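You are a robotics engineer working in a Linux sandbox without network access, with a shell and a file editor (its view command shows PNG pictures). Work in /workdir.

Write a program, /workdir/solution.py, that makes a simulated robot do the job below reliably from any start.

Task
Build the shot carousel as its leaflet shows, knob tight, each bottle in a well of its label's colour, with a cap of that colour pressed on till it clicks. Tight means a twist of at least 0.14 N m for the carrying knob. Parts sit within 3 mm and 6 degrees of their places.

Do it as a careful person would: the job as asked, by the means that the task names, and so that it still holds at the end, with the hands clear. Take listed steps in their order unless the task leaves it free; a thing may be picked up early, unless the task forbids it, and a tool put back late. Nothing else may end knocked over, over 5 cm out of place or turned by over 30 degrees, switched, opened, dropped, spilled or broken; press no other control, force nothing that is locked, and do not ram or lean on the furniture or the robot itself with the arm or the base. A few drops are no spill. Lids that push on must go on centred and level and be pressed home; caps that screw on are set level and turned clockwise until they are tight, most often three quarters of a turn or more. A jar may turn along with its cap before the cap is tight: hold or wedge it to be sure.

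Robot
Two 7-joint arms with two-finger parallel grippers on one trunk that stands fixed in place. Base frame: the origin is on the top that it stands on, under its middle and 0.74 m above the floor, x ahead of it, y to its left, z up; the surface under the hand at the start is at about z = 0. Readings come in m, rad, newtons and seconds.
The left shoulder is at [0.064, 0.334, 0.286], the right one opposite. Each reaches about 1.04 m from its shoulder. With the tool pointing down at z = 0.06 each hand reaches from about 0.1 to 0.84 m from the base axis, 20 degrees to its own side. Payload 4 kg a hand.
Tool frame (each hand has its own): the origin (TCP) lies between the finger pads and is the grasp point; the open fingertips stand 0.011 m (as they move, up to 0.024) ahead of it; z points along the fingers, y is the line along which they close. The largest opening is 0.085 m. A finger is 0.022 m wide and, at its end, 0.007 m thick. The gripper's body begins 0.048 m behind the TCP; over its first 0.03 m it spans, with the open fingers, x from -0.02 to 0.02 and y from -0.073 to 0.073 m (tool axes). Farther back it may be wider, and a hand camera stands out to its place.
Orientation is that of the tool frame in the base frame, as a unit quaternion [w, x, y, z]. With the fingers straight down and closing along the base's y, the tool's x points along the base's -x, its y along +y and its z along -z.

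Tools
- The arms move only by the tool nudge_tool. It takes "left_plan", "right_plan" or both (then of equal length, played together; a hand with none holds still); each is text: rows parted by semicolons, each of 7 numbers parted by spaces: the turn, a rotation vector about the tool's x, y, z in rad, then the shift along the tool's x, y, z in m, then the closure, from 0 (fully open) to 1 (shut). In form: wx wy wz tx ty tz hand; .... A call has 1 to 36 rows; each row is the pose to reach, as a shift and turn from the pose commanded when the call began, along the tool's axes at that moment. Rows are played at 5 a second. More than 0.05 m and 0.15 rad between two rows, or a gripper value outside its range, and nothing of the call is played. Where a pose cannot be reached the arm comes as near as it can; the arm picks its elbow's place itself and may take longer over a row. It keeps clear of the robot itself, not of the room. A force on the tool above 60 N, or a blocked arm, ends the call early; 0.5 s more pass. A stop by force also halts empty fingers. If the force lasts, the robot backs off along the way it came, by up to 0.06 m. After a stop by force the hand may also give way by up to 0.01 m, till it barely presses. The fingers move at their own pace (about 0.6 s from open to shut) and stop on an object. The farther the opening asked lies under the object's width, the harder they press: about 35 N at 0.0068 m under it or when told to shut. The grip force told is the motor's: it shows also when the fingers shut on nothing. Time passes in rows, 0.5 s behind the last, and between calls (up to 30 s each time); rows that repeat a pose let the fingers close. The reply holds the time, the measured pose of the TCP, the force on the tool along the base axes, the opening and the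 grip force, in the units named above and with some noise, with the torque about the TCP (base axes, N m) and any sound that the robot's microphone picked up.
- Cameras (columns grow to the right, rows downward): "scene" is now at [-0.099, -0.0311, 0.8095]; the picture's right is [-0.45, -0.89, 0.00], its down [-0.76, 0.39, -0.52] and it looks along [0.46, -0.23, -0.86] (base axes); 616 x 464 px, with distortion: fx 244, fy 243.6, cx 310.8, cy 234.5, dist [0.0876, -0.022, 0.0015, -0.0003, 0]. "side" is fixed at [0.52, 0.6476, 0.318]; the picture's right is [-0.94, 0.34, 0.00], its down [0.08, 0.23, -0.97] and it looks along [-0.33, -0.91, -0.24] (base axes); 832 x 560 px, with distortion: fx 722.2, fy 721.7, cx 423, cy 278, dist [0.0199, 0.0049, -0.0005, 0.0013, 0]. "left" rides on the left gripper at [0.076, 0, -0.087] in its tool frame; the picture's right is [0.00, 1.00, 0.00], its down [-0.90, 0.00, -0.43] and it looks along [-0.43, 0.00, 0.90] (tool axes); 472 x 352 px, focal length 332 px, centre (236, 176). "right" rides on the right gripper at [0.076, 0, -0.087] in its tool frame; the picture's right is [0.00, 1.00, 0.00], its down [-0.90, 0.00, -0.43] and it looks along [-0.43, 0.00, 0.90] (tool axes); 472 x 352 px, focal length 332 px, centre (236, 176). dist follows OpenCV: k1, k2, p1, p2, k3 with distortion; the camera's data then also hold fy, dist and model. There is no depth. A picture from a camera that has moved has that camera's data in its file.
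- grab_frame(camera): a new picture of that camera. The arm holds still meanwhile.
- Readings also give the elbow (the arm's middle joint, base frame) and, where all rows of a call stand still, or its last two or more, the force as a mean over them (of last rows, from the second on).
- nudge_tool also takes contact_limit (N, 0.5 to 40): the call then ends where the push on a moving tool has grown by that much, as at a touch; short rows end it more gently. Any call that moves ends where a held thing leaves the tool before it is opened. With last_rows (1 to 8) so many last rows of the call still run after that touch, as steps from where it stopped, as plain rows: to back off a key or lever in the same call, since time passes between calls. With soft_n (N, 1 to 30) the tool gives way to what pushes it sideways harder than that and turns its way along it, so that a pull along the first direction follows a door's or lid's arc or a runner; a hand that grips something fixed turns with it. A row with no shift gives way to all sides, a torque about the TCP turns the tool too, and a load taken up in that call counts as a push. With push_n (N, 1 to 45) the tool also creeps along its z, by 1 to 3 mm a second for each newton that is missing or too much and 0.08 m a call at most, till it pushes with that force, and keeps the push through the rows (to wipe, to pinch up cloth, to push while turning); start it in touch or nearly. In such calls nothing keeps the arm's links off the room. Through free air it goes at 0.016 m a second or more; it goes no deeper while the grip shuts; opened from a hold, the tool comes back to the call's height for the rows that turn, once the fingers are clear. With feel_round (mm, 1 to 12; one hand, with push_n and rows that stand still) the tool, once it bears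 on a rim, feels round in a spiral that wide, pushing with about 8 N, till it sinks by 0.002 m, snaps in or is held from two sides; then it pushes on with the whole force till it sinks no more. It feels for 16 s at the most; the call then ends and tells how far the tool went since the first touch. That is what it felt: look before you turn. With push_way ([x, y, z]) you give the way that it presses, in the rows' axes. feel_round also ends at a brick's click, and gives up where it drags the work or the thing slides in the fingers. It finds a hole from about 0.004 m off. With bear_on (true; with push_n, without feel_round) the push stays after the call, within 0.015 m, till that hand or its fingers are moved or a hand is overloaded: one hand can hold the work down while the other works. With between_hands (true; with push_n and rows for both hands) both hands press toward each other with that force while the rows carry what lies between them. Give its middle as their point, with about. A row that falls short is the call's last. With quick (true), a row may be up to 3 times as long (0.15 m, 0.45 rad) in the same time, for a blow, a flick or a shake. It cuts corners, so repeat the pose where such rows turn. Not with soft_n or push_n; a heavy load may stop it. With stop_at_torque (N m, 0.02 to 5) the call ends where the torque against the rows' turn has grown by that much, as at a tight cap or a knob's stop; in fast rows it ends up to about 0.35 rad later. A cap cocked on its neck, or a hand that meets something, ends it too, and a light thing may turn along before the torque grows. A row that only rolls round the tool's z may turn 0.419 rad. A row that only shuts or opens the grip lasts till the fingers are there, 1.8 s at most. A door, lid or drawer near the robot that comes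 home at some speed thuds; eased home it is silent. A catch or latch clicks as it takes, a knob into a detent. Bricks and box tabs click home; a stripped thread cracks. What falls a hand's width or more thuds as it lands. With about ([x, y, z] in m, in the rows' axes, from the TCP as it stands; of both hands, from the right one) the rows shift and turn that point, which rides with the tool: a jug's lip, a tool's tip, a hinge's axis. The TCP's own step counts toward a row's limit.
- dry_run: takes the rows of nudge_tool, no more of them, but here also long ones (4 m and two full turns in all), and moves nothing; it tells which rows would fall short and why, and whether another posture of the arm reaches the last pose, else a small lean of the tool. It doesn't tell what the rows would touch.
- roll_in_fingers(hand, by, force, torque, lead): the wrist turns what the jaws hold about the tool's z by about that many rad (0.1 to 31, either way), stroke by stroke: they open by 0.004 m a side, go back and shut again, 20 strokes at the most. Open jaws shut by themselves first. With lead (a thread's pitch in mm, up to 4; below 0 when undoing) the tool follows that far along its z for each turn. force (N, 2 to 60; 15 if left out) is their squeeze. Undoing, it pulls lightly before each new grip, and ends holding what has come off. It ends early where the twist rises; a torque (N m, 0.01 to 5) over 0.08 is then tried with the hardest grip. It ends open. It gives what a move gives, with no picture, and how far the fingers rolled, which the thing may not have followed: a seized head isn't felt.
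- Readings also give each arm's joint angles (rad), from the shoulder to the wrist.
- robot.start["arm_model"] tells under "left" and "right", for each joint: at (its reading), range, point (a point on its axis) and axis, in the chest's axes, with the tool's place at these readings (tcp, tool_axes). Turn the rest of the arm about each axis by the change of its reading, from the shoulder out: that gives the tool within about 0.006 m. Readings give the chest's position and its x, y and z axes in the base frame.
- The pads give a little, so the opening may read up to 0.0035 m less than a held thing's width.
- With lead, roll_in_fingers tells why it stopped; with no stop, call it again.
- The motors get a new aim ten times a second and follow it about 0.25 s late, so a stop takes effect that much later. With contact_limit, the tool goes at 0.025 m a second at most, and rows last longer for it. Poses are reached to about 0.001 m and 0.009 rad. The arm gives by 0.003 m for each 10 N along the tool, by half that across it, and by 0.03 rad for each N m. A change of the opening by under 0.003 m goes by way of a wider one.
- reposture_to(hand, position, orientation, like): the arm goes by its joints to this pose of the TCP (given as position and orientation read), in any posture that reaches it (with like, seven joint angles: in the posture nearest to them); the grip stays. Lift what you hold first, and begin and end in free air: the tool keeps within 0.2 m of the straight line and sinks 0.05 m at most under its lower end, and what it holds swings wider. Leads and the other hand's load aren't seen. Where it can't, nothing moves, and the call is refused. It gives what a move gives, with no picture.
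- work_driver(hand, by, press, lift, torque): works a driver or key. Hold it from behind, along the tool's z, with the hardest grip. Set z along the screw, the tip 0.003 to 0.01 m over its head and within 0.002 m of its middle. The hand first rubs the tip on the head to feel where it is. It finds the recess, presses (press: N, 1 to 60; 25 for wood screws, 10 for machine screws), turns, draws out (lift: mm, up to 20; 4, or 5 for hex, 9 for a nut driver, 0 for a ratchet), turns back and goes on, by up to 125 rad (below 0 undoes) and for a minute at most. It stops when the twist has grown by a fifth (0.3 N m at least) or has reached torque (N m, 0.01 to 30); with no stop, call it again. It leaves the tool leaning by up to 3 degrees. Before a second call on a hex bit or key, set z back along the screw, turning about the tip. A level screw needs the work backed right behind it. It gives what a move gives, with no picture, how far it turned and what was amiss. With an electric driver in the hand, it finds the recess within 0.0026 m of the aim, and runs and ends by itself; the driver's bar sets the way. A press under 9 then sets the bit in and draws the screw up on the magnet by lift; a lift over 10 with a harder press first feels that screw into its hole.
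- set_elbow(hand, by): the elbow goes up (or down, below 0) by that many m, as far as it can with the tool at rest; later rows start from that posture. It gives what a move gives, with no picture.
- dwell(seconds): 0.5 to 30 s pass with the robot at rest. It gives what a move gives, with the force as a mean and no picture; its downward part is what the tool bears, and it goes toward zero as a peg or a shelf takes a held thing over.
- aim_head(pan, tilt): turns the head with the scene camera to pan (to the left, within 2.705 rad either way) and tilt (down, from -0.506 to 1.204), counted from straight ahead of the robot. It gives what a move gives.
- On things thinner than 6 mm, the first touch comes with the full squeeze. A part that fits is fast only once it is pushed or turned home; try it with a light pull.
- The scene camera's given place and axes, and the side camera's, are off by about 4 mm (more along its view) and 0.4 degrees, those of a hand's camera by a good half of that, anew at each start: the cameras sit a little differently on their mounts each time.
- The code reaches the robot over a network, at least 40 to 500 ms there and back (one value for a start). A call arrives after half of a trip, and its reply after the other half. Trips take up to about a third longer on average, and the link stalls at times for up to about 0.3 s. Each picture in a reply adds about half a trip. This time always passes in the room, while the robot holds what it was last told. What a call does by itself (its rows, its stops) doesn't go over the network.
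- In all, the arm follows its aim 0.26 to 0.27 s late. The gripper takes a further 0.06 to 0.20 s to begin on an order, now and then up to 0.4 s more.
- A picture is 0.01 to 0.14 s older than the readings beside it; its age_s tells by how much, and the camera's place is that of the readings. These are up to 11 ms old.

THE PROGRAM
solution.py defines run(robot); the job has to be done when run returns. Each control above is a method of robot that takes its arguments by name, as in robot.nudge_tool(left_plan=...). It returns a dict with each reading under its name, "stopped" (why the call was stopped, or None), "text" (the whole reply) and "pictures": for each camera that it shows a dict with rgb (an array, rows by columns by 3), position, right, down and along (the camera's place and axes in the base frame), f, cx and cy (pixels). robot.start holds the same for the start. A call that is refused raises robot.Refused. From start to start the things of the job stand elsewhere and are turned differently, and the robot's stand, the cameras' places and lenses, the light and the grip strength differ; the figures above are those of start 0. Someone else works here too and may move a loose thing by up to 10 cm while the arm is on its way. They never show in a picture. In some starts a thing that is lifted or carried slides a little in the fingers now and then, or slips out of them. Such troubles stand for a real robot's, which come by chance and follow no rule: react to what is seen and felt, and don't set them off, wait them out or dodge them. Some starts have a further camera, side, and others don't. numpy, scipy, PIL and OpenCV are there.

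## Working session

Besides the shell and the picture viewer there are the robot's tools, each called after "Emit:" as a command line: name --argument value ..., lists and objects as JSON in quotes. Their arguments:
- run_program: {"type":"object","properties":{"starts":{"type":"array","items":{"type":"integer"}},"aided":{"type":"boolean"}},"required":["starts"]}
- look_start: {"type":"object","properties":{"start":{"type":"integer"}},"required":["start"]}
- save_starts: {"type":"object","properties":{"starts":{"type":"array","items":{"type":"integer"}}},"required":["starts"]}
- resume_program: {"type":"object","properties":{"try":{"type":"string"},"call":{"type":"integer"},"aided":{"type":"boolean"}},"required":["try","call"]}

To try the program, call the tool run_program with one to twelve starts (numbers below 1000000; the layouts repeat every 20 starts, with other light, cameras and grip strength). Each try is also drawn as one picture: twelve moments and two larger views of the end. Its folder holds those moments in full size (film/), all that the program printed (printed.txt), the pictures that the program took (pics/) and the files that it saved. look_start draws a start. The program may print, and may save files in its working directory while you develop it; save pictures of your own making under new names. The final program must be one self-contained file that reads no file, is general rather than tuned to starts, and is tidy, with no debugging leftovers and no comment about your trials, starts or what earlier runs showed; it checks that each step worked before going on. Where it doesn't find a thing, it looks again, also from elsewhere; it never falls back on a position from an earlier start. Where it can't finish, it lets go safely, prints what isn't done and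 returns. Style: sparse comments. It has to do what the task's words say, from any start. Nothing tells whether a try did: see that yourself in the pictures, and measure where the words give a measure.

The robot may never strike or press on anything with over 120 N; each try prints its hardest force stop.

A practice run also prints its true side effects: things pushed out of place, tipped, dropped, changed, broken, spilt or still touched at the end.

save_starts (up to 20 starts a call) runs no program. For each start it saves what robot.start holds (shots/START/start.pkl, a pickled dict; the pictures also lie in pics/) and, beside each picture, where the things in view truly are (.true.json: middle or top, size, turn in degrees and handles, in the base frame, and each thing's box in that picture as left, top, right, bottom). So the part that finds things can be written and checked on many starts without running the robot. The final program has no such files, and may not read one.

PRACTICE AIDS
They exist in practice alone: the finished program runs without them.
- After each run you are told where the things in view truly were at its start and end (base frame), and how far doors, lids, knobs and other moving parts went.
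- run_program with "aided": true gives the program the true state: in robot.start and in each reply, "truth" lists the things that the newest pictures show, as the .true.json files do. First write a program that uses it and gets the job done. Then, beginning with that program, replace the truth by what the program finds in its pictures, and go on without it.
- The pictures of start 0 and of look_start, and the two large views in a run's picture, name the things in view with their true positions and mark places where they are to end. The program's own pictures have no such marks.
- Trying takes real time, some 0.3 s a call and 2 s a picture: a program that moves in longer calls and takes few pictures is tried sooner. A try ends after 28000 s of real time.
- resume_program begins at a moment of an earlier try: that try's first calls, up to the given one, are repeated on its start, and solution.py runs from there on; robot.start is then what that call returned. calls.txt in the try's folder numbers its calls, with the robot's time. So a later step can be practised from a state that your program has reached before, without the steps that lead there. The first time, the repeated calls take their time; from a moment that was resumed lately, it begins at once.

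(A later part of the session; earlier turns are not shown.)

```bash
cd /workdir && cat src/a_head.py src/b_parts.py
```

```text
"""Builds the shot carousel: ring, turntable, sleeve, knob, bottles, then caps."""
from collections import namedtuple
from dataclasses import dataclass, field
from itertools import chain, islice, product

import cv2
import numpy as np
from scipy import ndimage
from scipy.optimize import least_squares
from scipy.spatial.transform import Rotation

HANDS = ("left", "right")
UP = np.array([0.0, 0.0, 1.0])
TAU = 2 * np.pi
MM = 0.001
YAWS = np.arange(24) * TAU / 24
MOST_STEPS = 20

OPEN = 0.0853
PAD_HALF = 0.011
PICK_SLACK, RELEASE_SLACK = 0.016, 0.01
OVER_SPINDLE = 0.1055  # lowest TCP with the palm clear of the spindle's tip
# Convex pieces of a finger, as sections: distance behind the tip, half width, inner and outer face.
FINGER_SHAPE = np.array([[(0, 11, 0, 8), (38, 11, 0, 8)], [(6, 8, 7, 13), (45, 8, 2, 15)], [(38, 15, 3, 22), (70, 20, 8, 45)]]) * MM
CAMERA_AT = np.array([0.076, 0.0, -0.087])
CAMERA_AIM = np.array([-0.34, 0.0, 0.94])
UPPER_ARM, FOREARM, WRIST_TO_TCP = 0.4208, 0.3143, 0.3095


class Trouble(Exception):
    """A step did not work, but may at another try."""


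class Impasse(Exception):
    """The job cannot go on."""


def norm(v):
    return np.linalg.norm(v, axis=-1)


def unit(v):
    return v / np.maximum(norm(v), 1e-12)[..., None]


def wrap(angle):
    return (angle + np.pi) % TAU - np.pi


def turn(rotvec):
    return Rotation.from_rotvec(rotvec).as_matrix()


def turn_z(angle):
    return turn(np.multiply.outer(angle, UP))


def turn_y(angle):
    return turn(np.multiply.outer(angle, [0.0, 1.0, 0.0]))


def heading(angle):
    return np.stack([np.cos(angle), np.sin(angle), np.zeros_like(angle)], axis=-1)


def bearing(v):
    return np.arctan2(v[..., 1], v[..., 0])


def tool_axes(yaw, pitch):
    """Fingers down, camera facing yaw; pitch swings the fingers the way that the camera faces."""
    return turn_z(yaw) @ turn_y(np.pi - np.asarray(pitch))


def at_height(point, z):
    return np.array([point[0], point[1], z])


def tip_reach(width):
    """How far the fingertips stand ahead of the TCP at this opening."""
    return np.interp(width, [0, 0.017, 0.034, 0.051, 0.068, OPEN], [0.024, 0.0244, 0.0232, 0.021, 0.0168, 0.0108])


class Pose(namedtuple("Pose", "p yaw pitch")):
    @property
    def axes(self):
        return tool_axes(self.yaw, self.pitch)

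    def shifted(self, by):
        return Pose(self.p + by, self.yaw, self.pitch)

    def raised_to(self, z):
        return self.shifted(max(z - self.p[2], 0) * UP)


def frames(poses):
    return np.array([q.p for q in poses]), tool_axes([q.yaw for q in poses], [q.pitch for q in poses])


# ---------------------------------------------------------------- the kit

WOOD = np.array([5.2, 0.13, 0.45], np.float32)
# Least and greatest lightness, hue and saturation, counted from the table's.
COLOURS = {
    "black": ((-9, -0.17, -9), (-0.2, 0.07, -0.18)),
    "brown": ((-9, 0.01, -0.4), (0.02, 0.4, 0.05)),
    "white": ((-0.8, -0.24, -9), (9, 0.1, -0.14)),
    "pale": ((-0.25, -0.22, -0.36), (9, 0.08, 0.06)),
    "wooden": ((-1.1, -0.22, -0.36), (9, 0.28, 0.25)),
    "dark": ((-9, -0.15, -0.36), (-0.2, 0.32, 9)),
    "yellow": ((-0.5, -0.35, -0.15), (9, -0.02, 9)),
    "green": ((-9, -9, -0.2), (9, -0.15, 9)),
    "orange": ((-9, 0.03, 0.03), (0.15, 9, 9)),
    "light orange": ((-0.7, -0.12, -0.28), (9, 0.4, 9)),
    "green well": ((-9, -9, -0.34), (9, -0.06, 9)),
    "orange well": ((-9, -0.14, -0.34), (9, 9, 9)),
}


class Kind:
    """A turned shape. Its profile, further circles and painted bands are (radius, height) in mm.

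    Rim is the profile's clearest corner. Grip is the width in the fingers and how low their tips go;
    side grip is the width and the height at which it is taken when it lies.
    """

    def __init__(self, name, count, profile, paint, grip, side_grip=None, marks=(), rim=-1, least_support=0.42):
        self.name, self.count, self.least_support = name, count, least_support
        self.profile = np.array(profile) * MM
        self.circles = np.array([*profile, *marks]) * MM
        self.paint = [(colour, np.array(bands) * MM) for colour, *bands in paint]
        self.flank_colour, self.flank_bands = self.paint[-1]
        self.rim = self.profile[rim]
        self.grip_width, self.grip_height = np.array(grip) * MM
        self.side_width, self.side_height = np.array(side_grip or grip) * MM
        self.topples = side_grip is not None
        self.radius, self.height = self.profile.max(axis=0)

    def radius_at(self, z):
        return np.interp(z, self.profile[:, 1], self.profile[:, 0], left=-1, right=-1)


def bottle_kind(name, count, label, juice):
    return Kind(name, count, [(17.1, 0), (17.9, 52.5), (11.2, 66.6), (11.2, 82.5), (10.3, 83.9)],
                [("white", (7, 84.2)), (juice, (14.6, 60)), (label, (17.6, 23), (17.9, 49))], (23, 67), (35.6, 38), [(17.8, 20.6)])


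def cap_kind(colour, count, top):
    return Kind(colour + " cap", count, [(15.4, 0), (15.4, 16.3), (14.5, 18)],
                [(top, (4, 18.3), (11, 18.3), (13.8, -0.3)), (colour, (15.5, 9))], (31, 5), (31, 18.5), [(12.3, 0)], least_support=0.5)


FOOT = Kind("foot", 1, [(75, 0), (75, 15), (71.3, 20), (6, 20), (6, 135), (4.3, 135), (3.2, 150)],
            [("brown", (45, 20.5), (62, 20.5))], (12, 110), rim=1, least_support=0.36)
RING = Kind("bearing ring", 1, [(27.9, 0), (27.9, 12)], [("black", (18, 12.5))], (55.3, 3), (55.3, 17.5), [(7.4, 12)])
TURNTABLE = Kind("turntable", 1, [(105.8, 0), (105.8, 6), (17, 6), (17, 54)],
                 [("white", (102, 6.5))], (34, 31), marks=[(6.4, 54)], rim=1, least_support=0.3)
SLEEVE = Kind("sleeve", 1, [(13.9, 0), (13.9, 49.4)],
              [("pale", (10.2, 49.8)), ("dark", (3.5, 49.8)), ("wooden", (14, 12), (14, 38))], (28, 24), (28, 32), [(6.6, 0), (6.6, 49.4)])
KNOB = Kind("knob", 1, [(14.5, 0), (11, 15.7), (17.4, 23.5), (17.4, 37), (13.8, 42)],
            [("brown", (4, 42.5), (11, 42.5), (17.5, 30), (13, 8), (10, -0.3))], (35.5, 18), (35.5, 31), [(4.3, 0)], least_support=0.35)
BOTTLE = {"green": bottle_kind("ginger bottle", 4, "green", "yellow"),
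          "orange": bottle_kind("turmeric bottle", 3, "orange", "light orange")}
CAP = {"green": cap_kind("green", 4, "green"), "orange": cap_kind("orange", 3, "light orange")}
KINDS = [FOOT, TURNTABLE, *BOTTLE.values(), SLEEVE, KNOB, RING, *CAP.values()]

STACK = {RING: 0.02, TURNTABLE: 0.032, SLEEVE: 0.086, KNOB: 0.1443}
LEAFLET_ORDER = [*STACK, *BOTTLE.values(), *CAP.values()]
REVERSIBLE = (RING, SLEEVE)
KNOB_LEAD, KNOB_TURN, KNOB_TORQUE = 1.25 * MM, 38.0, 0.26
CAP_SEAT = 0.069
UPRIGHT, LYING, INVERTED = 1, 0, -1
WELL_COLOURS = ["green", "orange", "green", "orange", "green", "orange", "green"]
WELL_ANGLES = np.arange(7) * TAU / 7
WELL_CIRCLE, WELL_INNER, WELL_OUTER, WELL_FLOOR, WELL_TOP = np.array([62.9, 20, 23.9, 6, 23.6]) * MM


@dataclass(eq=False)
class Part:
    """p is the middle of its underside; the last of its axes runs from there to its top."""
    kind: Kind
    p: np.ndarray
    axes: np.ndarray = field(default_factory=lambda: np.eye(3))

    def point(self, height):
        return self.p + height * self.axes[:, 2]

    @property
    def middle(self):
        return self.point(self.kind.height / 2)

    @property
    def stance(self):
        return round(self.axes[2, 2])

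    @property
    def has_heading(self):
        return self.kind is TURNTABLE or self.stance == LYING

    @property
    def grip_width(self):
        return self.kind.side_width if self.stance == LYING else self.kind.grip_width

    @property
    def spot(self):
        """The point under its middle, level with its lowest edge."""
        radii, heights = self.kind.profile.T
        return at_height(self.middle, self.p[2] + (heights * self.axes[2, 2] - radii * norm(self.axes[2, :2])).min())

    @property
    def footprint(self):
        return self.kind.radius if self.stance == UPRIGHT else np.hypot(self.kind.radius, self.kind.height / 2)

    def put_on(self, spot):
        return Part(self.kind, self.p + spot - self.spot, self.axes)

    def flipped(self):
        return Part(self.kind, self.point(self.kind.height), self.axes @ turn_y(np.pi))

    def wells(self, height):
        return self.point(height) + WELL_CIRCLE * heading(WELL_ANGLES) @ self.axes.T

    def spun(self, angle):
        return Part(self.kind, self.p, self.axes @ turn_z(angle))

    def moved(self, shift, swing):
        left, _, right = np.linalg.svd(swing @ self.axes)
        return Part(self.kind, swing @ self.p + shift, left @ right)

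    def contains(self, points):
        local = (points - self.p) @ self.axes
        return np.hypot(local[..., 0], local[..., 1]) < self.kind.radius_at(local[..., 2]) - 0.1 * MM

    def circle(self, radius, centre):
        angles = np.linspace(0, TAU, int(np.clip(TAU * radius / 0.0025, 16, 110)), endpoint=False)
        return centre + radius * heading(angles) @ self.axes.T, heading(angles + TAU / 4) @ self.axes.T

    def outline(self, eye):
        """Runs of points and tangents along the edges that an eye may see."""
        runs = [self.circle(r, self.point(z)) for r, z in self.kind.circles]
        x, y, above = (eye - self.p) @ self.axes
        for (r0, z0), (r1, z1) in zip(self.kind.profile, self.kind.profile[1:]):
            cosine = (r0 + (r1 - r0) * (above - z0) / max(z1 - z0, 1e-6)) / max(np.hypot(x, y), 1e-6)
            if z1 - z0 > 4 * MM and abs(cosine) < 0.9:
                for out in heading(np.arctan2(y, x) + np.arccos(cosine) * np.array([-1, 1])) @ self.axes.T:
                    runs.append(line(self.point(z0) + r0 * out, self.point(z1) + r1 * out))
        if self.kind is TURNTABLE:
            runs += [self.circle(r, well) for well in self.wells(WELL_TOP) for r in (WELL_INNER, WELL_OUTER)]
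        return runs

    def band(self, radius, height, eye):
        """The points of a painted circle that face the eye and, on a lying part, the light."""
        points, tangents = self.circle(radius, self.point(height))
        normals = np.sign(height) * self.axes[:, 2]
        below, above = self.kind.radius_at([height - 0.1 * MM, height + 0.1 * MM])
        if abs(below - radius) < MM:
            normals = unit(np.cross(tangents, normals) + normals * (below - above) / (0.2 * MM))
        return points[((normals * unit(eye - points)).sum(axis=1) > 0.25) & ((normals[..., 2] > 0.4) | (self.stance != LYING))]

    def patches(self, eye):
        for colour, bands in self.kind.paint:
            yield np.vstack([self.band(r, z, eye) for r, z in bands]), colour
        if self.kind is TURNTABLE:
            for well, colour in zip(self.wells(WELL_TOP), WELL_COLOURS):
                yield self.circle((WELL_INNER + WELL_OUTER) / 2, well)[0], colour + " well"

    def cylinders(self):
        """Upright cylinders (x, y, r, bottom, top) that cover it."""
        kind = self.kind
        if self.stance == LYING:
            heights = np.linspace(0.006, kind.height - 0.006, int(kind.height / 0.012) + 1)
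            return [(*self.point(z)[:2], r + MM, 0, self.point(z)[2] + r) for z, r in zip(heights, kind.radius_at(heights))]
        pieces = [(max(r0, r1), z0, z1) for (r0, z0), (r1, z1) in zip(kind.profile, kind.profile[1:]) if z1 > z0]
        if kind is TURNTABLE:
            pieces.append((WELL_CIRCLE + WELL_OUTER, WELL_FLOOR, WELL_TOP))
        return [(*self.p[:2], r, *sorted(self.point(z)[2] for z in ends)) for r, *ends in pieces]

    def gap_to(self, other):
        """The level distance between those pieces of the two that stand at the same height."""
        a, b = np.array(self.cylinders())[:, None], np.array(other.cylinders())
        beside = np.minimum(a[..., 4], b[:, 4]) - np.maximum(a[..., 3], b[:, 3]) > 0
        return (norm(a[..., :2] - b[:, :2]) - a[..., 2] - b[:, 2]).min(initial=1.0, where=beside)

    def spheres(self):
        radii = np.arange(self.kind.radius, 0, -0.02)
        points = [self.circle(r, self.point(z))[0][::5] for r, z in [*self.kind.profile, *((r, 0) for r in radii)]]
        return np.pad(np.vstack(points), ((0, 0), (0, 1)), constant_values=0.002)


def line(a, b):
    points = np.linspace(a, b, int(norm(np.subtract(b, a)) / 0.0025) + 2)[1:-1]
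    return points, np.broadcast_to(unit(np.subtract(b, a)), points.shape)
```

```bash
cd /workdir && cat src/c_vision.py
```

```text
# ---------------------------------------------------------------- seeing

def sample(image, pixels):
    grid = pixels.astype(np.float32).reshape(len(pixels), -1, 2)
    return cv2.remap(image, grid, None, cv2.INTER_LINEAR).reshape(pixels.shape[:-1] + image.shape[2:])


def level_grid(xs, ys, z):
    return np.stack(np.broadcast_arrays(xs[:, None], ys[None, :], z), axis=-1)


def edge_field(image):
    """Cosine and sine of twice the edge normal's angle, fading where the contrast is faint."""
    gx, gy = (cv2.Scharr(image, cv2.CV_32F, *order, scale=1 / 32) for order in ((1, 0), (0, 1)))
    xx, yy, xy = (np.einsum("ijk,ijk->ij", a, b) for a, b in ((gx, gx), (gy, gy), (gx, gy)))
    strongest = cv2.dilate(xx + yy, np.ones((3, 3)))
    return np.dstack([xx - yy, 2 * xy]) / (0.5 * (xx + yy + strongest) + 12)[..., None]


def doubled(normals):
    x, y = np.moveaxis(normals, -1, 0)
    return np.stack([x * x - y * y, 2 * x * y], axis=-1)


class View:
    """A picture with its camera."""

    def __init__(self, picture):
        rgb = np.asarray(picture["rgb"], np.float32)
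        self.log = np.log(rgb + 8)
        mix = np.array([[0.3, 0.55, 0.15], [1.2, -1.2, 0], [0.45, 0.45, -0.9]], np.float32)
        self.tones = cv2.GaussianBlur(rgb @ mix.T, (0, 0), 0.7)
        self.edges = edge_field(self.tones)
        self.eye = np.array(picture["position"], float)
        self.axes = np.array([picture["right"], picture["down"], picture["along"]], float)
        self.focal = np.array([picture["f"], picture.get("fy", picture["f"])])
        self.centre = np.array([picture["cx"], picture["cy"]]) - 0.5
        self.dist = np.array(picture.get("dist", np.zeros(5)), float)

    def project(self, points):
        q = (points - self.eye) @ self.axes.T
        flat = np.clip(q[..., :2] / np.maximum(q[..., 2:], 1e-4), -1.5, 1.5)
        if self.dist.any():
            x, y = np.moveaxis(flat, -1, 0)
            k1, k2, p1, p2, k3 = self.dist
            r = x * x + y * y
            gain = 1 + r * (k1 + r * (k2 + r * k3))
            flat = np.stack([x * gain + 2 * p1 * x * y + p2 * (r + 2 * x * x),
                             y * gain + p1 * (r + 2 * y * y) + 2 * p2 * x * y], axis=-1)
        return flat * self.focal + self.centre


class HandView(View):
    """A picture from a gripper. Its tint is lightness, hue and saturation, counted from the table's."""

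    def __init__(self, picture, hand, tool, width, mount):
        super().__init__(picture)
        self.hand, self.tool, self.width = hand, tool, width
        self.given = self.eye, self.axes
        self.remount(mount)
        self.fingers = np.zeros(self.log.shape[:2], np.float32)
        for side in (-1, 1):
            for sections in FINGER_SHAPE:
                corners = [(x, side * (width / 2 + out), tip_reach(width) - back)
                           for back, half, *outs in sections for x in (-half, half) for out in outs]
                pixels = self.project(tool[0] + np.array(corners) @ tool[1].T)
                cv2.fillConvexPoly(self.fingers, cv2.convexHull(pixels.round().astype(np.int32)), 1)
        self.fingers = cv2.dilate(self.fingers, np.ones((5, 5)))
        tint = self.log @ np.array([[0.3, 0.55, 0.15], [1, -1.25, 0.25], [0, 1, -1]], np.float32).T
        woody = (abs(tint - WOOD) < [0.7, 0.12, 0.16]).all(axis=-1) & (self.fingers == 0)
        self.tint = tint - (np.median(tint[woody], axis=0) if woody.mean() > 0.05 else WOOD)

    def remount(self, mount):
        """Mount is the camera's shift and turn from its given place, in its own axes."""
        eye, axes = self.given
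        self.eye, self.axes = eye + mount[:3] @ axes, turn(mount[3:]) @ axes

    def shows(self, points, parts):
        """Which points are in the picture, with neither a finger nor one of the parts before them."""
        pixels = self.project(points)
        seen = ((pixels > 3) & (pixels < np.array(self.fingers.shape[::-1]) - 4)).all(axis=-1)
        seen &= (sample(self.fingers, pixels) < 0.5) | (abs((points - self.tool[0]) @ self.tool[1][:, 1]) < self.width / 2)
        rays = unit(self.eye - points)
        for part in parts:
            size = np.hypot(part.kind.radius, part.kind.height / 2)
            nearest = np.einsum("ij,ij->i", part.middle - points, rays)
            near = np.flatnonzero(seen & (norm(points + nearest[:, None] * rays - part.middle) < size))
            steps = np.maximum(nearest[near, None] - size, 0) + np.arange(0.001, 2 * size, 0.003)
            seen[near] = ~part.contains(points[near, None] + steps[..., None] * rays[near, None]).any(axis=1)
        return seen


def slide(direction, reach):
    return np.r_[np.multiply(direction, reach), 0, 0, 0]


def spin(axis, pivot, reach):
    return reach * np.r_[np.cross(pivot, axis), axis]


def level_slides(reach):
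    return [slide([1, 0, 0], reach), slide([0, 1, 0], reach)]


class Contour:
    """Model edges laid over a picture. Freedoms are slides and spins, scaled to how far they may go."""

    def __init__(self, view, runs, parts, freedoms):
        points, tangents = (np.vstack(v) for v in zip(*runs))
        seen = view.shows(points, parts)
        self.view, self.freedoms, self.count = view, np.array(freedoms), seen.sum()
        points, tangents = points[seen], tangents[seen]
        self.pixels = view.project(points)
        self.normals = unit(view.project(points + 1e-4 * tangents) - self.pixels)[:, ::-1] * [1, -1]
        self.flow = np.array([view.project(points + 0.01 * (f[:3] + np.cross(f[3:], points))) - self.pixels for f in freedoms]) * 100

    def motion(self, amounts):
        twist = amounts @ self.freedoms
        return turn(twist[3:] / 2) @ twist[:3], turn(twist[3:])

    def search(self):
        sizes = np.sqrt((self.flow ** 2).sum(axis=2).mean(axis=1))
        counts = np.minimum(sizes / 1.2, 16)
        counts *= min(1, (9000 / np.prod(2 * counts + 1)) ** (1 / len(counts)))
        ticks = [np.arange(-n, n + 1) / max(n, 1) for n in counts.round()]
        grid = np.stack(np.meshgrid(*ticks), axis=-1).reshape(-1, len(ticks))
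        some = slice(None, None, 1 + self.count // 250)
        field_ = sample(self.view.edges, self.pixels[some] + np.tensordot(grid, self.flow[:, some], 1))
        scores = np.einsum("gij,ij->g", field_, doubled(self.normals[some])) / field_.shape[1]
        return self.motion(grid[np.argmax(scores - 0.02 * norm(grid))])

    def matches(self, window):
        """Offset to the picture's edge along each normal, and how much that edge counts."""
        offsets = np.arange(-window - 1, window + 1.01, 0.5)
        tones = sample(self.view.tones, self.pixels[:, None] + offsets[:, None] * self.normals[:, None])
        slope = norm(tones[:, 2:] - tones[:, :-2])
        crests = (slope[:, 1:-1] >= slope[:, :-2]) & (slope[:, 1:-1] > slope[:, 2:])
        best = np.argmax(crests * slope[:, 1:-1] * np.exp(-(offsets[2:-2] / window) ** 2), axis=1)
        before, at, after = (slope[np.arange(self.count), best + i] for i in range(3))
        found = offsets[best + 2] + np.clip(0.25 * (after - before) / np.maximum(2 * at - before - after, 1e-6), -0.25, 0.25)
        agreement = (sample(self.view.edges, self.pixels + found[:, None] * self.normals) * doubled(self.normals)).sum(axis=1)
        return found, np.maximum(agreement, 0) * crests.any(axis=1)

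    def step(self, window):
        found, weight = self.matches(window)
        slopes = (self.flow * self.normals).sum(axis=2).T
        amounts = np.zeros(len(self.freedoms))
        for scale in (window, 1.0, 0.6):
            weighted = slopes.T * weight / (1 + ((found - slopes @ amounts) / scale) ** 2)
            amounts = np.linalg.solve(weighted @ slopes + 4 * np.eye(len(amounts)), weighted @ found)
        return self.motion(amounts)

    def support(self):
        found, weight = self.matches(2)
        return np.mean(weight * np.exp(-(found / 1.3) ** 2))


def fit(view, part, freedoms, others=()):
    """Moves the part onto its edges. Returns it and how well the picture bears it out."""
    for window in (None, 3, 2, 0):
        contour = Contour(view, part.outline(view.eye), [part, *others], freedoms)
        if contour.count < 20:
            return part, 0.0
        if window == 0:
            return part, contour.support()
        part = part.moved(*(contour.step(window) if window else contour.search()))


def find_slide(view, part):
    """Where a held part sits between the pads now, and how well the picture bears that out."""
    p, axes = view.tool
    pivot, hinge = p + 0.015 * axes[:, 2], axes[:, 1]
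    ray = unit(pivot - view.eye)
    across = np.cross(hinge, ray)

    def fitted(seed, *freedoms):
        own_spin = [spin(seed.axes[:, 2], seed.p, 0.12)] * (seed.kind is TURNTABLE)
        return fit(view, seed, [*freedoms, *own_spin])

    still, support = fitted(part, slide(across, 0.7 * MM), slide(hinge, MM), slide(ray, MM))
    best = still, support + 0.04
    for tilt in (0, -0.2, 0.2, -0.4, 0.4):
        swing = turn(tilt * hinge)
        for drop in np.arange(-3, 14, 4) * MM:
            seed = still.moved(pivot - swing @ pivot - drop * UP, swing)
            seed, _ = fitted(seed, slide(across, 0.005), spin(hinge, pivot, 0.12), slide(ray, 0.002))
            result = fitted(seed, slide(across, MM), spin(hinge, pivot, 0.03), slide(ray, 0.002), slide(hinge, 0.7 * MM))
            best = max(best, result, key=lambda result: result[1])
        if best[1] > part.kind.least_support + 0.05:
            break
    return best


def is_tinted(tint, colour):
    low, high = COLOURS[colour]
    return ((tint > low) & (tint < high)).all(axis=-1)


def has_colour(view, points, colour):
    return is_tinted(np.median(sample(view.tint, view.project(points)), axis=0), colour)


def wrong_colours(view, part, others):
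    """How many of the part's visible patches have another colour than they should."""
    patches = [(points, view.shows(points, [part, *others]), colour) for points, colour in part.patches(view.eye) if len(points)]
    return sum(not has_colour(view, points[seen], colour) for points, seen, colour in patches if seen.sum() > max(8, len(seen) / 4))


def read_label(view, part):
    """A held bottle as the kind that its label shows from close by."""
    if part.kind not in BOTTLE.values():
        return part
    points = np.vstack([part.band(r, z, view.eye) for r, z in part.kind.flank_bands])
    if len(points) < 8 or (seen := view.shows(points, [part])).sum() < 8:
        return part
    return Part(BOTTLE["green" if has_colour(view, points[seen], "green") else "orange"], part.p, part.axes)


def in_sight(view, part, others):
    """What share of the part's rim the picture would show; none, if it is seen too flatly or from too far."""
    radius, height = part.kind.rim
    ray = view.eye - part.middle
    if ray @ ray > ray[2]:
        return 0.0
    return view.shows(part.circle(0.85 * radius, part.middle if part.stance == LYING else part.point(height))[0], others).mean()


def right_way_round(view, part, others):
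    """A cap turned so that its open end is where the picture shows a hollow."""
    facing = unit(view.eye - part.middle) @ part.axes[:, 2]
    if part.kind not in CAP.values() or abs(facing) < 0.3:
        return part
    edge, inside = (part.point(part.kind.height * (facing > 0)) + r * heading(YAWS) @ part.axes.T for r in (13.5 * MM, 10.3 * MM))
    seen = view.shows(edge, others) & view.shows(inside, others)
    darkening = (sample(view.tint, view.project(edge)) - sample(view.tint, view.project(inside)))[seen, 0]
    return part.flipped() if seen.mean() > 0.7 and (np.median(darkening) > 0.16) == (facing > 0) else part


def best_match(view, seeds, others, reach):
    """Of the seeds, each fitted within reach, the one that the picture bears out best, if any."""
    fits = [fit(view, seed, level_slides(reach) + [spin(UP, seed.middle, 0.15)] * seed.has_heading, others) for seed in seeds]
    for part, support in sorted(fits, key=lambda result: -result[1]):
        lenience = np.clip(norm(view.eye - part.middle) / 0.28, 0.7, 0.85 if part.stance == LYING else 1)
        if support > lenience * part.kind.least_support:
            for angle in WELL_ANGLES if part.kind is TURNTABLE and view.shows(part.wells(WELL_TOP), []).sum() > 5 else [0.0]:
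                if not wrong_colours(view, part.spun(angle), others):
                    return right_way_round(view, part.spun(angle), others)
    return None


def recognise(view, part, others, reach):
    """The part where the picture shows it, if it does so within reach."""
    spins = (0, -0.3, 0.3) if part.kind is TURNTABLE else (0,)
    return best_match(view, map(part.spun, spins), others, reach)


def top_view(view, z):
    """The picture laid out on the level plane at height z: the points, their spacing and the edges there."""
    above = max(view.eye[2] - z, 0.03)
    corners = np.array([[x, y, 1] for x in (-0.72, 0.72) for y in (-0.54, 0.54)]) @ view.axes
    spots = view.eye[:2] + corners[:, :2] * above / np.maximum(-corners[:, 2:], 0.5)
    step = max(1.1 * above / view.focal[0], 0.6 * MM)
    points = level_grid(*(np.arange(low, high, step) for low, high in zip(spots.min(axis=0), spots.max(axis=0))), z)
    return points, step, edge_field(sample(view.tones, view.project(points)))


def kernel_offsets(reach):
    ticks = np.arange(-int(reach) - 2, int(reach) + 3)
    return np.dstack(np.meshgrid(ticks, ticks))


def peaks(score):
    i, j = np.nonzero((score > 0.22) & (score == cv2.dilate(score, np.ones((7, 7)))))
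    order = np.argsort(-score[i, j])[:40]
    return i[order], j[order]


def find_rims(view, radius, z):
    """Middles of level circles of this radius at this height, the clearest first."""
    points, step, edges = top_view(view, z)
    offsets = kernel_offsets(radius / step)
    ring = np.exp(-((norm(offsets) - radius / step) / 0.7) ** 2)
    score = sum(cv2.filter2D(edges[..., i], -1, ring * doubled(unit(offsets))[..., i]) for i in (0, 1)) / ring.sum()
    return points[peaks(score)][:, :2]


def find_fallen(view, kind):
    """Yields parts of this kind as they might lie, going by pairs of straight flanks."""
    (_, low), (_, high) = max(zip(kind.profile, kind.profile[1:]), key=lambda ends: min(ends[0][0], ends[1][0]))
    points, step, edges = top_view(view, kind.radius)
    half = (high - low) / 2 / step
    offsets = kernel_offsets(half)
    cells = np.dstack(np.indices(points.shape[:2])[::-1])
    angles, scores = np.arange(36) * np.pi / 36, []
    for along, across in zip(heading(angles), heading(angles + TAU / 4)):
        flank = np.exp(-(offsets @ across[1::-1] / 0.9) ** 2) * (abs(offsets @ along[1::-1]) < half)
        strength = cv2.filter2D(edges @ doubled(across[1::-1]), -1, flank / flank.sum())
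        slant = np.hypot(1, (points - view.eye) @ across / (view.eye[2] - kind.radius))
        out = (slant * kind.radius / step)[..., None] * across[1::-1]
        sides = sample(strength, cells + out), sample(strength, cells - out)
        scores.append((2 * np.minimum(*sides) + np.maximum(*sides)) / 3)
    found = peaks(np.max(scores, axis=0) * is_tinted(sample(view.tint, view.project(points)), kind.flank_colour))
    for point, angle in zip(points[found], angles[np.argmax(scores, axis=0)[found]]):
        for axes in turn_z(angle + np.array([0, np.pi])) @ turn_y(TAU / 4):
            yield Part(kind, point - (low + high) / 2 * axes[:, 2], axes)


def find_mounts(views, parts):
    """Finds how the hands' cameras really sit, and where the parts are, so that all views agree."""
    seen = []
    for view in views:
        found = {}
        for i, part in enumerate(parts):
            others = parts[:i] + parts[i + 1:]
            if in_sight(view, part, others) > 0.75 and (match := recognise(view, part, others, 0.008)):
                found[i] = view.project(match.middle)
        seen.append((list(found), np.reshape(list(found.values()), (-1, 2))))

    def unpack(x):
        shifts = np.c_[x[12:].reshape(-1, 2), np.zeros(len(parts))] * MM
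        return dict(zip(HANDS, x[:12].reshape(2, 6) * MM)), shifts

    def errors(x):
        mounts, shifts = unpack(x)
        middles = [part.middle for part in parts] + shifts
        rows = [x[:12] / np.tile([3, 3, 4, 4, 4, 4], 2), x[12:] / 50]
        for view, (indices, pixels) in zip(views, seen):
            view.remount(mounts[view.hand])
            rows.append((view.project(middles[indices]) - pixels).ravel() / 0.5)
        return np.concatenate(rows)

    return unpack(least_squares(errors, np.zeros(12 + 2 * len(parts)), loss="soft_l1", max_nfev=40).x)


def find_room(views):
    """Finds where the wooden top ends at the two walls and at the leaflet."""
    step = 0.004
    xs, ys = np.arange(-0.04, 1.1, step), np.arange(-1.4, 0.8, step)
    wood = np.zeros((len(xs), len(ys)), bool)
    for view in views:
        log = sample(view.log, view.project(level_grid(xs, ys, 0.0)))
        warmth = log[..., 1] - log[..., 2]
        near = (log[..., 0] > 2) & (xs[:, None] < 0.45) & (abs(ys) < 0.3)
        wood |= ndimage.binary_opening(warmth > 0.78 * np.median(warmth[near]), iterations=2)
    labels, count = ndimage.label(wood)
    wood = np.isin(labels, 1 + np.flatnonzero(ndimage.sum(wood, labels, range(1, count + 1)) * step ** 2 > 0.006))
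    right = np.argmax(wood.sum(axis=0) * step > 0.06)
    back = len(xs) - 1 - np.argmax(wood.sum(axis=1)[::-1] * step > 0.08)
    ends = (np.roll(wood, 2, 0) & ~np.roll(wood, -2, 0))[:, right:right + int(0.85 / step)].sum(axis=1)
    front = np.argmax(ndimage.uniform_filter1d(ends * (abs(xs[back] - 0.21 - xs) < 0.06) * 1.0, 3))
    covered = ndimage.binary_opening(wood[front + 2:back].mean(axis=0) < 0.25, iterations=20)
    covered &= ~wood[front + 2:front + 5].any(axis=0) & (ys > ys[right] + 0.12)
    if ends[front] * step < 0.1 or not covered.any() or ys[right] > -0.38:
        return None
    return Room(ys[right], xs[back], xs[front], ys[np.argmax(covered)])
```

```bash
cd /workdir && cat src/g_world.py src/h_look.py
```

```text
# ---------------------------------------------------------------- what stands where

class World:
    """The carousel so far, and the loose parts, each with its votes: above zero it is attested, else in doubt."""

    def __init__(self, space):
        self.space = space
        self.loose = {}
        self.built = []
        self.mounts = {hand: np.zeros(6) for hand in HANDS}

    def parts(self, but=None):
        return [part for part in [*self.built, *self.loose] if part is not but and self.loose.get(part, 1) > 0]

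    def doubts(self):
        return [part for part, votes in self.loose.items() if votes <= 0]

    def cylinders(self, but=None):
        return np.reshape([c for part in [*self.built, *self.loose] if part is not but for c in part.cylinders()], (-1, 5))

    def has_room(self, part, but=None):
        return all(part.gap_to(other) > 0 for other in [*self.built, *self.loose] if other is not but)

    def is_possible(self, part):
        """Whether the part is on the table, and not inside a far larger or a better attested one."""
        def rank(thing):
            return thing.kind in (FOOT, TURNTABLE), thing in self.built, self.loose.get(thing, 0)

        return (self.space.room.distance(part.spot) > -0.01 and part.spot[0] > -0.02
                and all(part.gap_to(other) > -0.008 for other in self.parts() if rank(other) > rank(part)))

    def neighbours(self, part, reach):
        """The loose parts that come within reach of this one's middle, the nearest first."""
        gaps = {other: cylinder_distance(part.spot, other.cylinders()) for other in self.parts(but=part) if other in self.loose}
        return sorted((other for other in gaps if gaps[other] < reach), key=gaps.get)

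    def mounted(self, kind):
        return [part for part in self.built if part.kind is kind]

    def unmounted(self, kind):
        return kind.count - len(self.mounted(kind))

    def mount(self, part):
        self.loose.pop(part, None)
        self.built.append(part)
        for other in self.built:
            if other.kind in (FOOT, *STACK):
                other.p = at_height(self.base().p, other.p[2])

    def base(self):
        """The part by which the carousel is followed."""
        return (self.mounted(TURNTABLE) or self.built)[0]

    def places(self, kind):
        """The free places on the carousel for a part of this kind."""
        if kind in STACK:
            return [Part(kind, at_height(self.base().p, STACK[kind]))]
        colour = next(colour for colour in BOTTLE if kind in (BOTTLE[colour], CAP[colour]))
        if kind is CAP[colour]:
            points = [bottle.point(CAP_SEAT) for bottle in self.mounted(BOTTLE[colour])]
        else:
            points = [p for table in self.mounted(TURNTABLE) for p in table.wells(WELL_FLOOR)[np.array(WELL_COLOURS) == colour]]
        return [Part(kind, p) for p in points if all(norm(p - part.p) > 0.02 for part in self.mounted(kind))]

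    def found(self, kind):
        """The loose parts of a kind, the best attested first."""
        parts = [part for part, votes in self.loose.items() if part.kind is kind and votes > 0]
        return sorted(parts, key=self.loose.get, reverse=True)[:self.unmounted(kind)]

    def missing(self, kind, held=()):
        return self.unmounted(kind) > len(self.found(kind)) + sum(part.kind is kind for part in held)

    def update(self, view, held=()):
        """Takes in a picture. Returns whether it showed the carousel."""
        carousel_seen = bool(self.built) and self.follow_carousel(view, held)
        for part, votes in self.loose.items():
            others = [*self.parts(but=part), *held]
            sight = in_sight(view, part, others)
            if sight > 0.6 and (votes > 0 or self.is_possible(part)) and (match := recognise(view, part, others, 0.007)):
                part.p, part.axes = match.p, match.axes
                self.loose[part] = max(votes, 0) + 1
            elif sight > 0.9 and self.space.has_view(view.eye, part.spot):
                self.loose[part] = min(votes, 1) - 1
        for kind in KINDS:
            if self.unmounted(kind):
                self.discover(view, kind, held)
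        for kind in KINDS:
            if self.built and kind.topples and self.missing(kind, held):
                self.discover_fallen(view, kind, held)
        self.loose = {part: votes for part, votes in self.loose.items()
                      if (self.is_possible(part) if votes > 0 else votes > -2 and self.missing(part.kind, held))}
        return carousel_seen

    def is_worth_a_fit(self, view, part, others):
        return (self.is_possible(part) and in_sight(view, part, others) > 0.6
                and (part.kind is TURNTABLE or not wrong_colours(view, part, others)))

    def discover(self, view, kind, held):
        for xy in find_rims(view, *kind.rim):
            upright, others = Part(kind, at_height(xy, 0.0)), [*self.parts(), *held]
            for seed in [upright] + [upright.flipped()] * bool(self.built and kind in CAP.values()):
                if self.is_worth_a_fit(view, seed, others) and (part := recognise(view, seed, others, 0.003)):
                    self.loose[part] = 1

    def discover_fallen(self, view, kind, held):
        others = [*self.parts(), *held]
        seeds = (seed for seed in find_fallen(view, kind) if self.is_worth_a_fit(view, seed, others))
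        part = best_match(view, islice(seeds, 12), others, 0.006)
        if part and not any(other.kind is kind and other.stance == part.stance and norm(other.p - part.p) < 0.003 for other in self.loose):
            self.loose[part] = 0

    def follow_carousel(self, view, held=()):
        base = self.base()
        radius, height = base.kind.rim
        others = [*self.parts(but=base), *held]
        match = in_sight(view, base, held) > 0.3 and recognise(view, base, others, 0.006)
        if not match:
            for xy in find_rims(view, radius, base.p[2] + height)[:2]:
                seed = Part(base.kind, at_height(xy, base.p[2]), base.axes)
                match = match or (in_sight(view, seed, held) > 0.6 and recognise(view, seed, held, 0.004))
        if match:
            swing = match.axes @ base.axes.T
            for part, moved in [(part, part.moved(match.p - swing @ base.p, swing)) for part in self.built]:
                part.p, part.axes = moved.p, moved.axes
        return bool(match)

    def seen_at(self, view, place):
        reach = 0.01 if place.kind in STACK else 0.005
        return in_sight(view, place, self.parts()) > 0.3 and recognise(view, place, self.parts(), reach)

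    def check_place(self, view, place):
        """Counts a part as mounted if the picture shows it in this place. From right above, a well looks like a bottle."""
        if place.kind in BOTTLE.values() and unit(view.eye - place.middle)[2] > 0.975:
            return False
        if part := self.seen_at(view, place):
            self.mount(part)
        return bool(part)


class Looker(Mover):
    """Keeps the world up to date with the hands' cameras."""

    ANYTHING = [(0, 0, 2, 0, 0.18)]

    def __init__(self, robot):
        super().__init__(robot)
        self.world = World(self.space)
        self.hand = "right"

    def hands(self):
        return sorted(HANDS, key=lambda hand: hand != self.hand)

    def change_to(self, hand):
        if hand != self.hand:
            self.park(self.hand, self.world.cylinders())
            self.hand = hand

    def picture(self):
        hand = self.hand
        self.arms.call("dwell", seconds=0.5)
        picture = self.robot.grab_frame(camera=hand)["pictures"][hand]
        return HandView(picture, hand, self.arms.frame(hand), self.arms.width(hand), self.world.mounts[hand])

    def view_of(self, target, distance, hands=None, facing=None):
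        """Brings an empty hand's camera over the target, if possible facing that way."""
        things = self.ANYTHING if distance > 0.35 else np.vstack([self.world.cylinders(), (0, 0, 2, 0, 0.09)])
        poses = []
        for pitch, yaw in product((0.1, -0.2, 0.4), YAWS):
            axes = tool_axes(yaw, pitch)
            eye = target - distance * axes @ CAMERA_AIM
            if self.space.has_view(eye, target):
                poses.append(Pose(eye - axes @ CAMERA_AT, yaw, pitch))
        for hand in (hands or self.hands()) if poses else ():
            here = self.arms.pose(hand)
            gaps = self.space.clearance(hand, poses, hand_spheres(OPEN), things, self.other_arm(hand))
            costs = [self.space.effort(hand, here, q) + 30 * q.pitch if facing is None
                     else abs(wrap(q.yaw - facing)) + 3 * abs(q.pitch) for q in poses]
            for i in [i for i in np.argsort(costs) if gaps[i] > 0.01][:3]:
                self.change_to(hand)
                if self.travel(hand, poses[i], things):
                    if self.arms.width(hand) < 0.08:
                        self.arms.grip(hand, OPEN)
                    return self.picture()
        return None

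    def survey(self, facing=None):
        """Yields pictures from all over the table."""
        for row, y in enumerate(self.space.room.right + np.array([0.72, 0.44, 0.17])):
            for x in (0.14, 0.33, 0.52)[::1 if row % 2 else -1]:
                if view := self.view_of(np.array([x, y, 0.02]), 0.42, HANDS if y > 0.05 else HANDS[::-1], facing):
                    self.world.update(view)
                    yield view

    def measure_room(self):
        pan, tilt = self.robot.start["head pan, tilt"]
        views = []
        for aside in (0, -0.4, 0.4):
            if aside:
                for hand in HANDS:
                    self.arms.call("set_elbow", hand=hand, by=0.2)
                self.arms.call("aim_head", pan=pan + aside, tilt=tilt)
            views.append(View(self.robot.grab_frame(camera="scene")["pictures"]["scene"]))
            self.space.room = find_room(views)
            if self.space.room:
                break
        else:
            raise Impasse("the table's edges were not found")
        for hand in HANDS:
            self.park(hand, self.ANYTHING)
        views.append(View(self.robot.grab_frame(camera="scene")["pictures"]["scene"]))
        self.space.room = find_room(views) or self.space.room

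    def take_stock(self):
        """Finds the parts, then the cameras' true places from close looks at them from several sides."""
        world = self.world
        views = list(self.survey())
        more = chain(self.survey(np.pi), self.survey(0.0))
        while any(map(world.missing, KINDS)) and (view := next(more, None)):
            views.append(view)
        if world.missing(FOOT) or world.missing(TURNTABLE):
            raise Impasse("the foot or the turntable was not found")
        self.space.room.left = world.found(TURNTABLE)[0].p[1] + TURNTABLE.radius + 0.03
        parts = [part for kind in KINDS for part in world.found(kind)]
        for hand in self.hands():
            handy = self.space.shoulder[hand] * [1, 0.3, 0] + [0.3, 0, 0]
            spot = at_height(min(parts, key=lambda part: norm(part.p - handy)).p, 0.05)
            away = bearing(spot - self.space.shoulder[hand])
            views += filter(None, [self.view_of(spot, 0.25, [hand], away + roll) for roll in (1.1, np.pi, TAU - 1.1)])
        world.mounts, shifts = find_mounts(views, parts)
        for part, shift in zip(parts, shifts):
            part.p = part.p + shift
        world.mount(parts[0])

    def is_filled(self, place, view):
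        """Looks whether a part sits in this place, from other sides if need be."""
        for turned in (2.0, -2.0, None):
            if view and self.world.check_place(view, place):
                self.world.update(view)
                return True
            view = turned and self.view_of(place.middle, 0.3, facing=self.arms.pose(self.hand).yaw + turned)
        return False

    def find_carousel(self):
        """Looks where the carousel stands, and whether a part that is missed has come to sit in its place."""
        world = self.world
        if not world.built:
            return
        for view in chain([self.view_of(at_height(world.base().p, 0.05), 0.38)], self.survey(), self.survey(np.pi)):
            for place in world.places(TURNTABLE) if view and world.mounted(RING) and world.missing(TURNTABLE) else ():
                world.check_place(view, place)
            if view and world.update(view):
                break
        else:
            raise Impasse("the carousel was not found")
        kind = next(filter(world.unmounted, LEAFLET_ORDER))
        for place in world.places(kind):
            if kind not in CAP.values() and world.missing(kind) and world.seen_at(view, place):
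                self.is_filled(place, view)

    def clear_doubts(self):
        """Looks again, from another side, wherever a part was missed or only glimpsed."""
        world = self.world
        for _ in range(6):
            for part in world.doubts()[-1:]:
                votes = world.loose[part]
                roll = self.space.roll(self.hand, self.arms.pose(self.hand))
                if view := self.view_of(part.middle, 0.36, facing=self.arms.pose(self.hand).yaw - 1.2 * np.sign(roll)):
                    world.update(view)
                if world.loose.get(part) == votes:
                    world.loose[part] -= 1

    def search(self, kind):
        """Looks all over the table for a loose part of this kind."""
        for _ in chain(self.survey(), self.survey(np.pi), self.survey(0.0)):
            self.clear_doubts()
            if self.world.found(kind):
                return
        raise Impasse(f"no loose {kind.name} was found")
```

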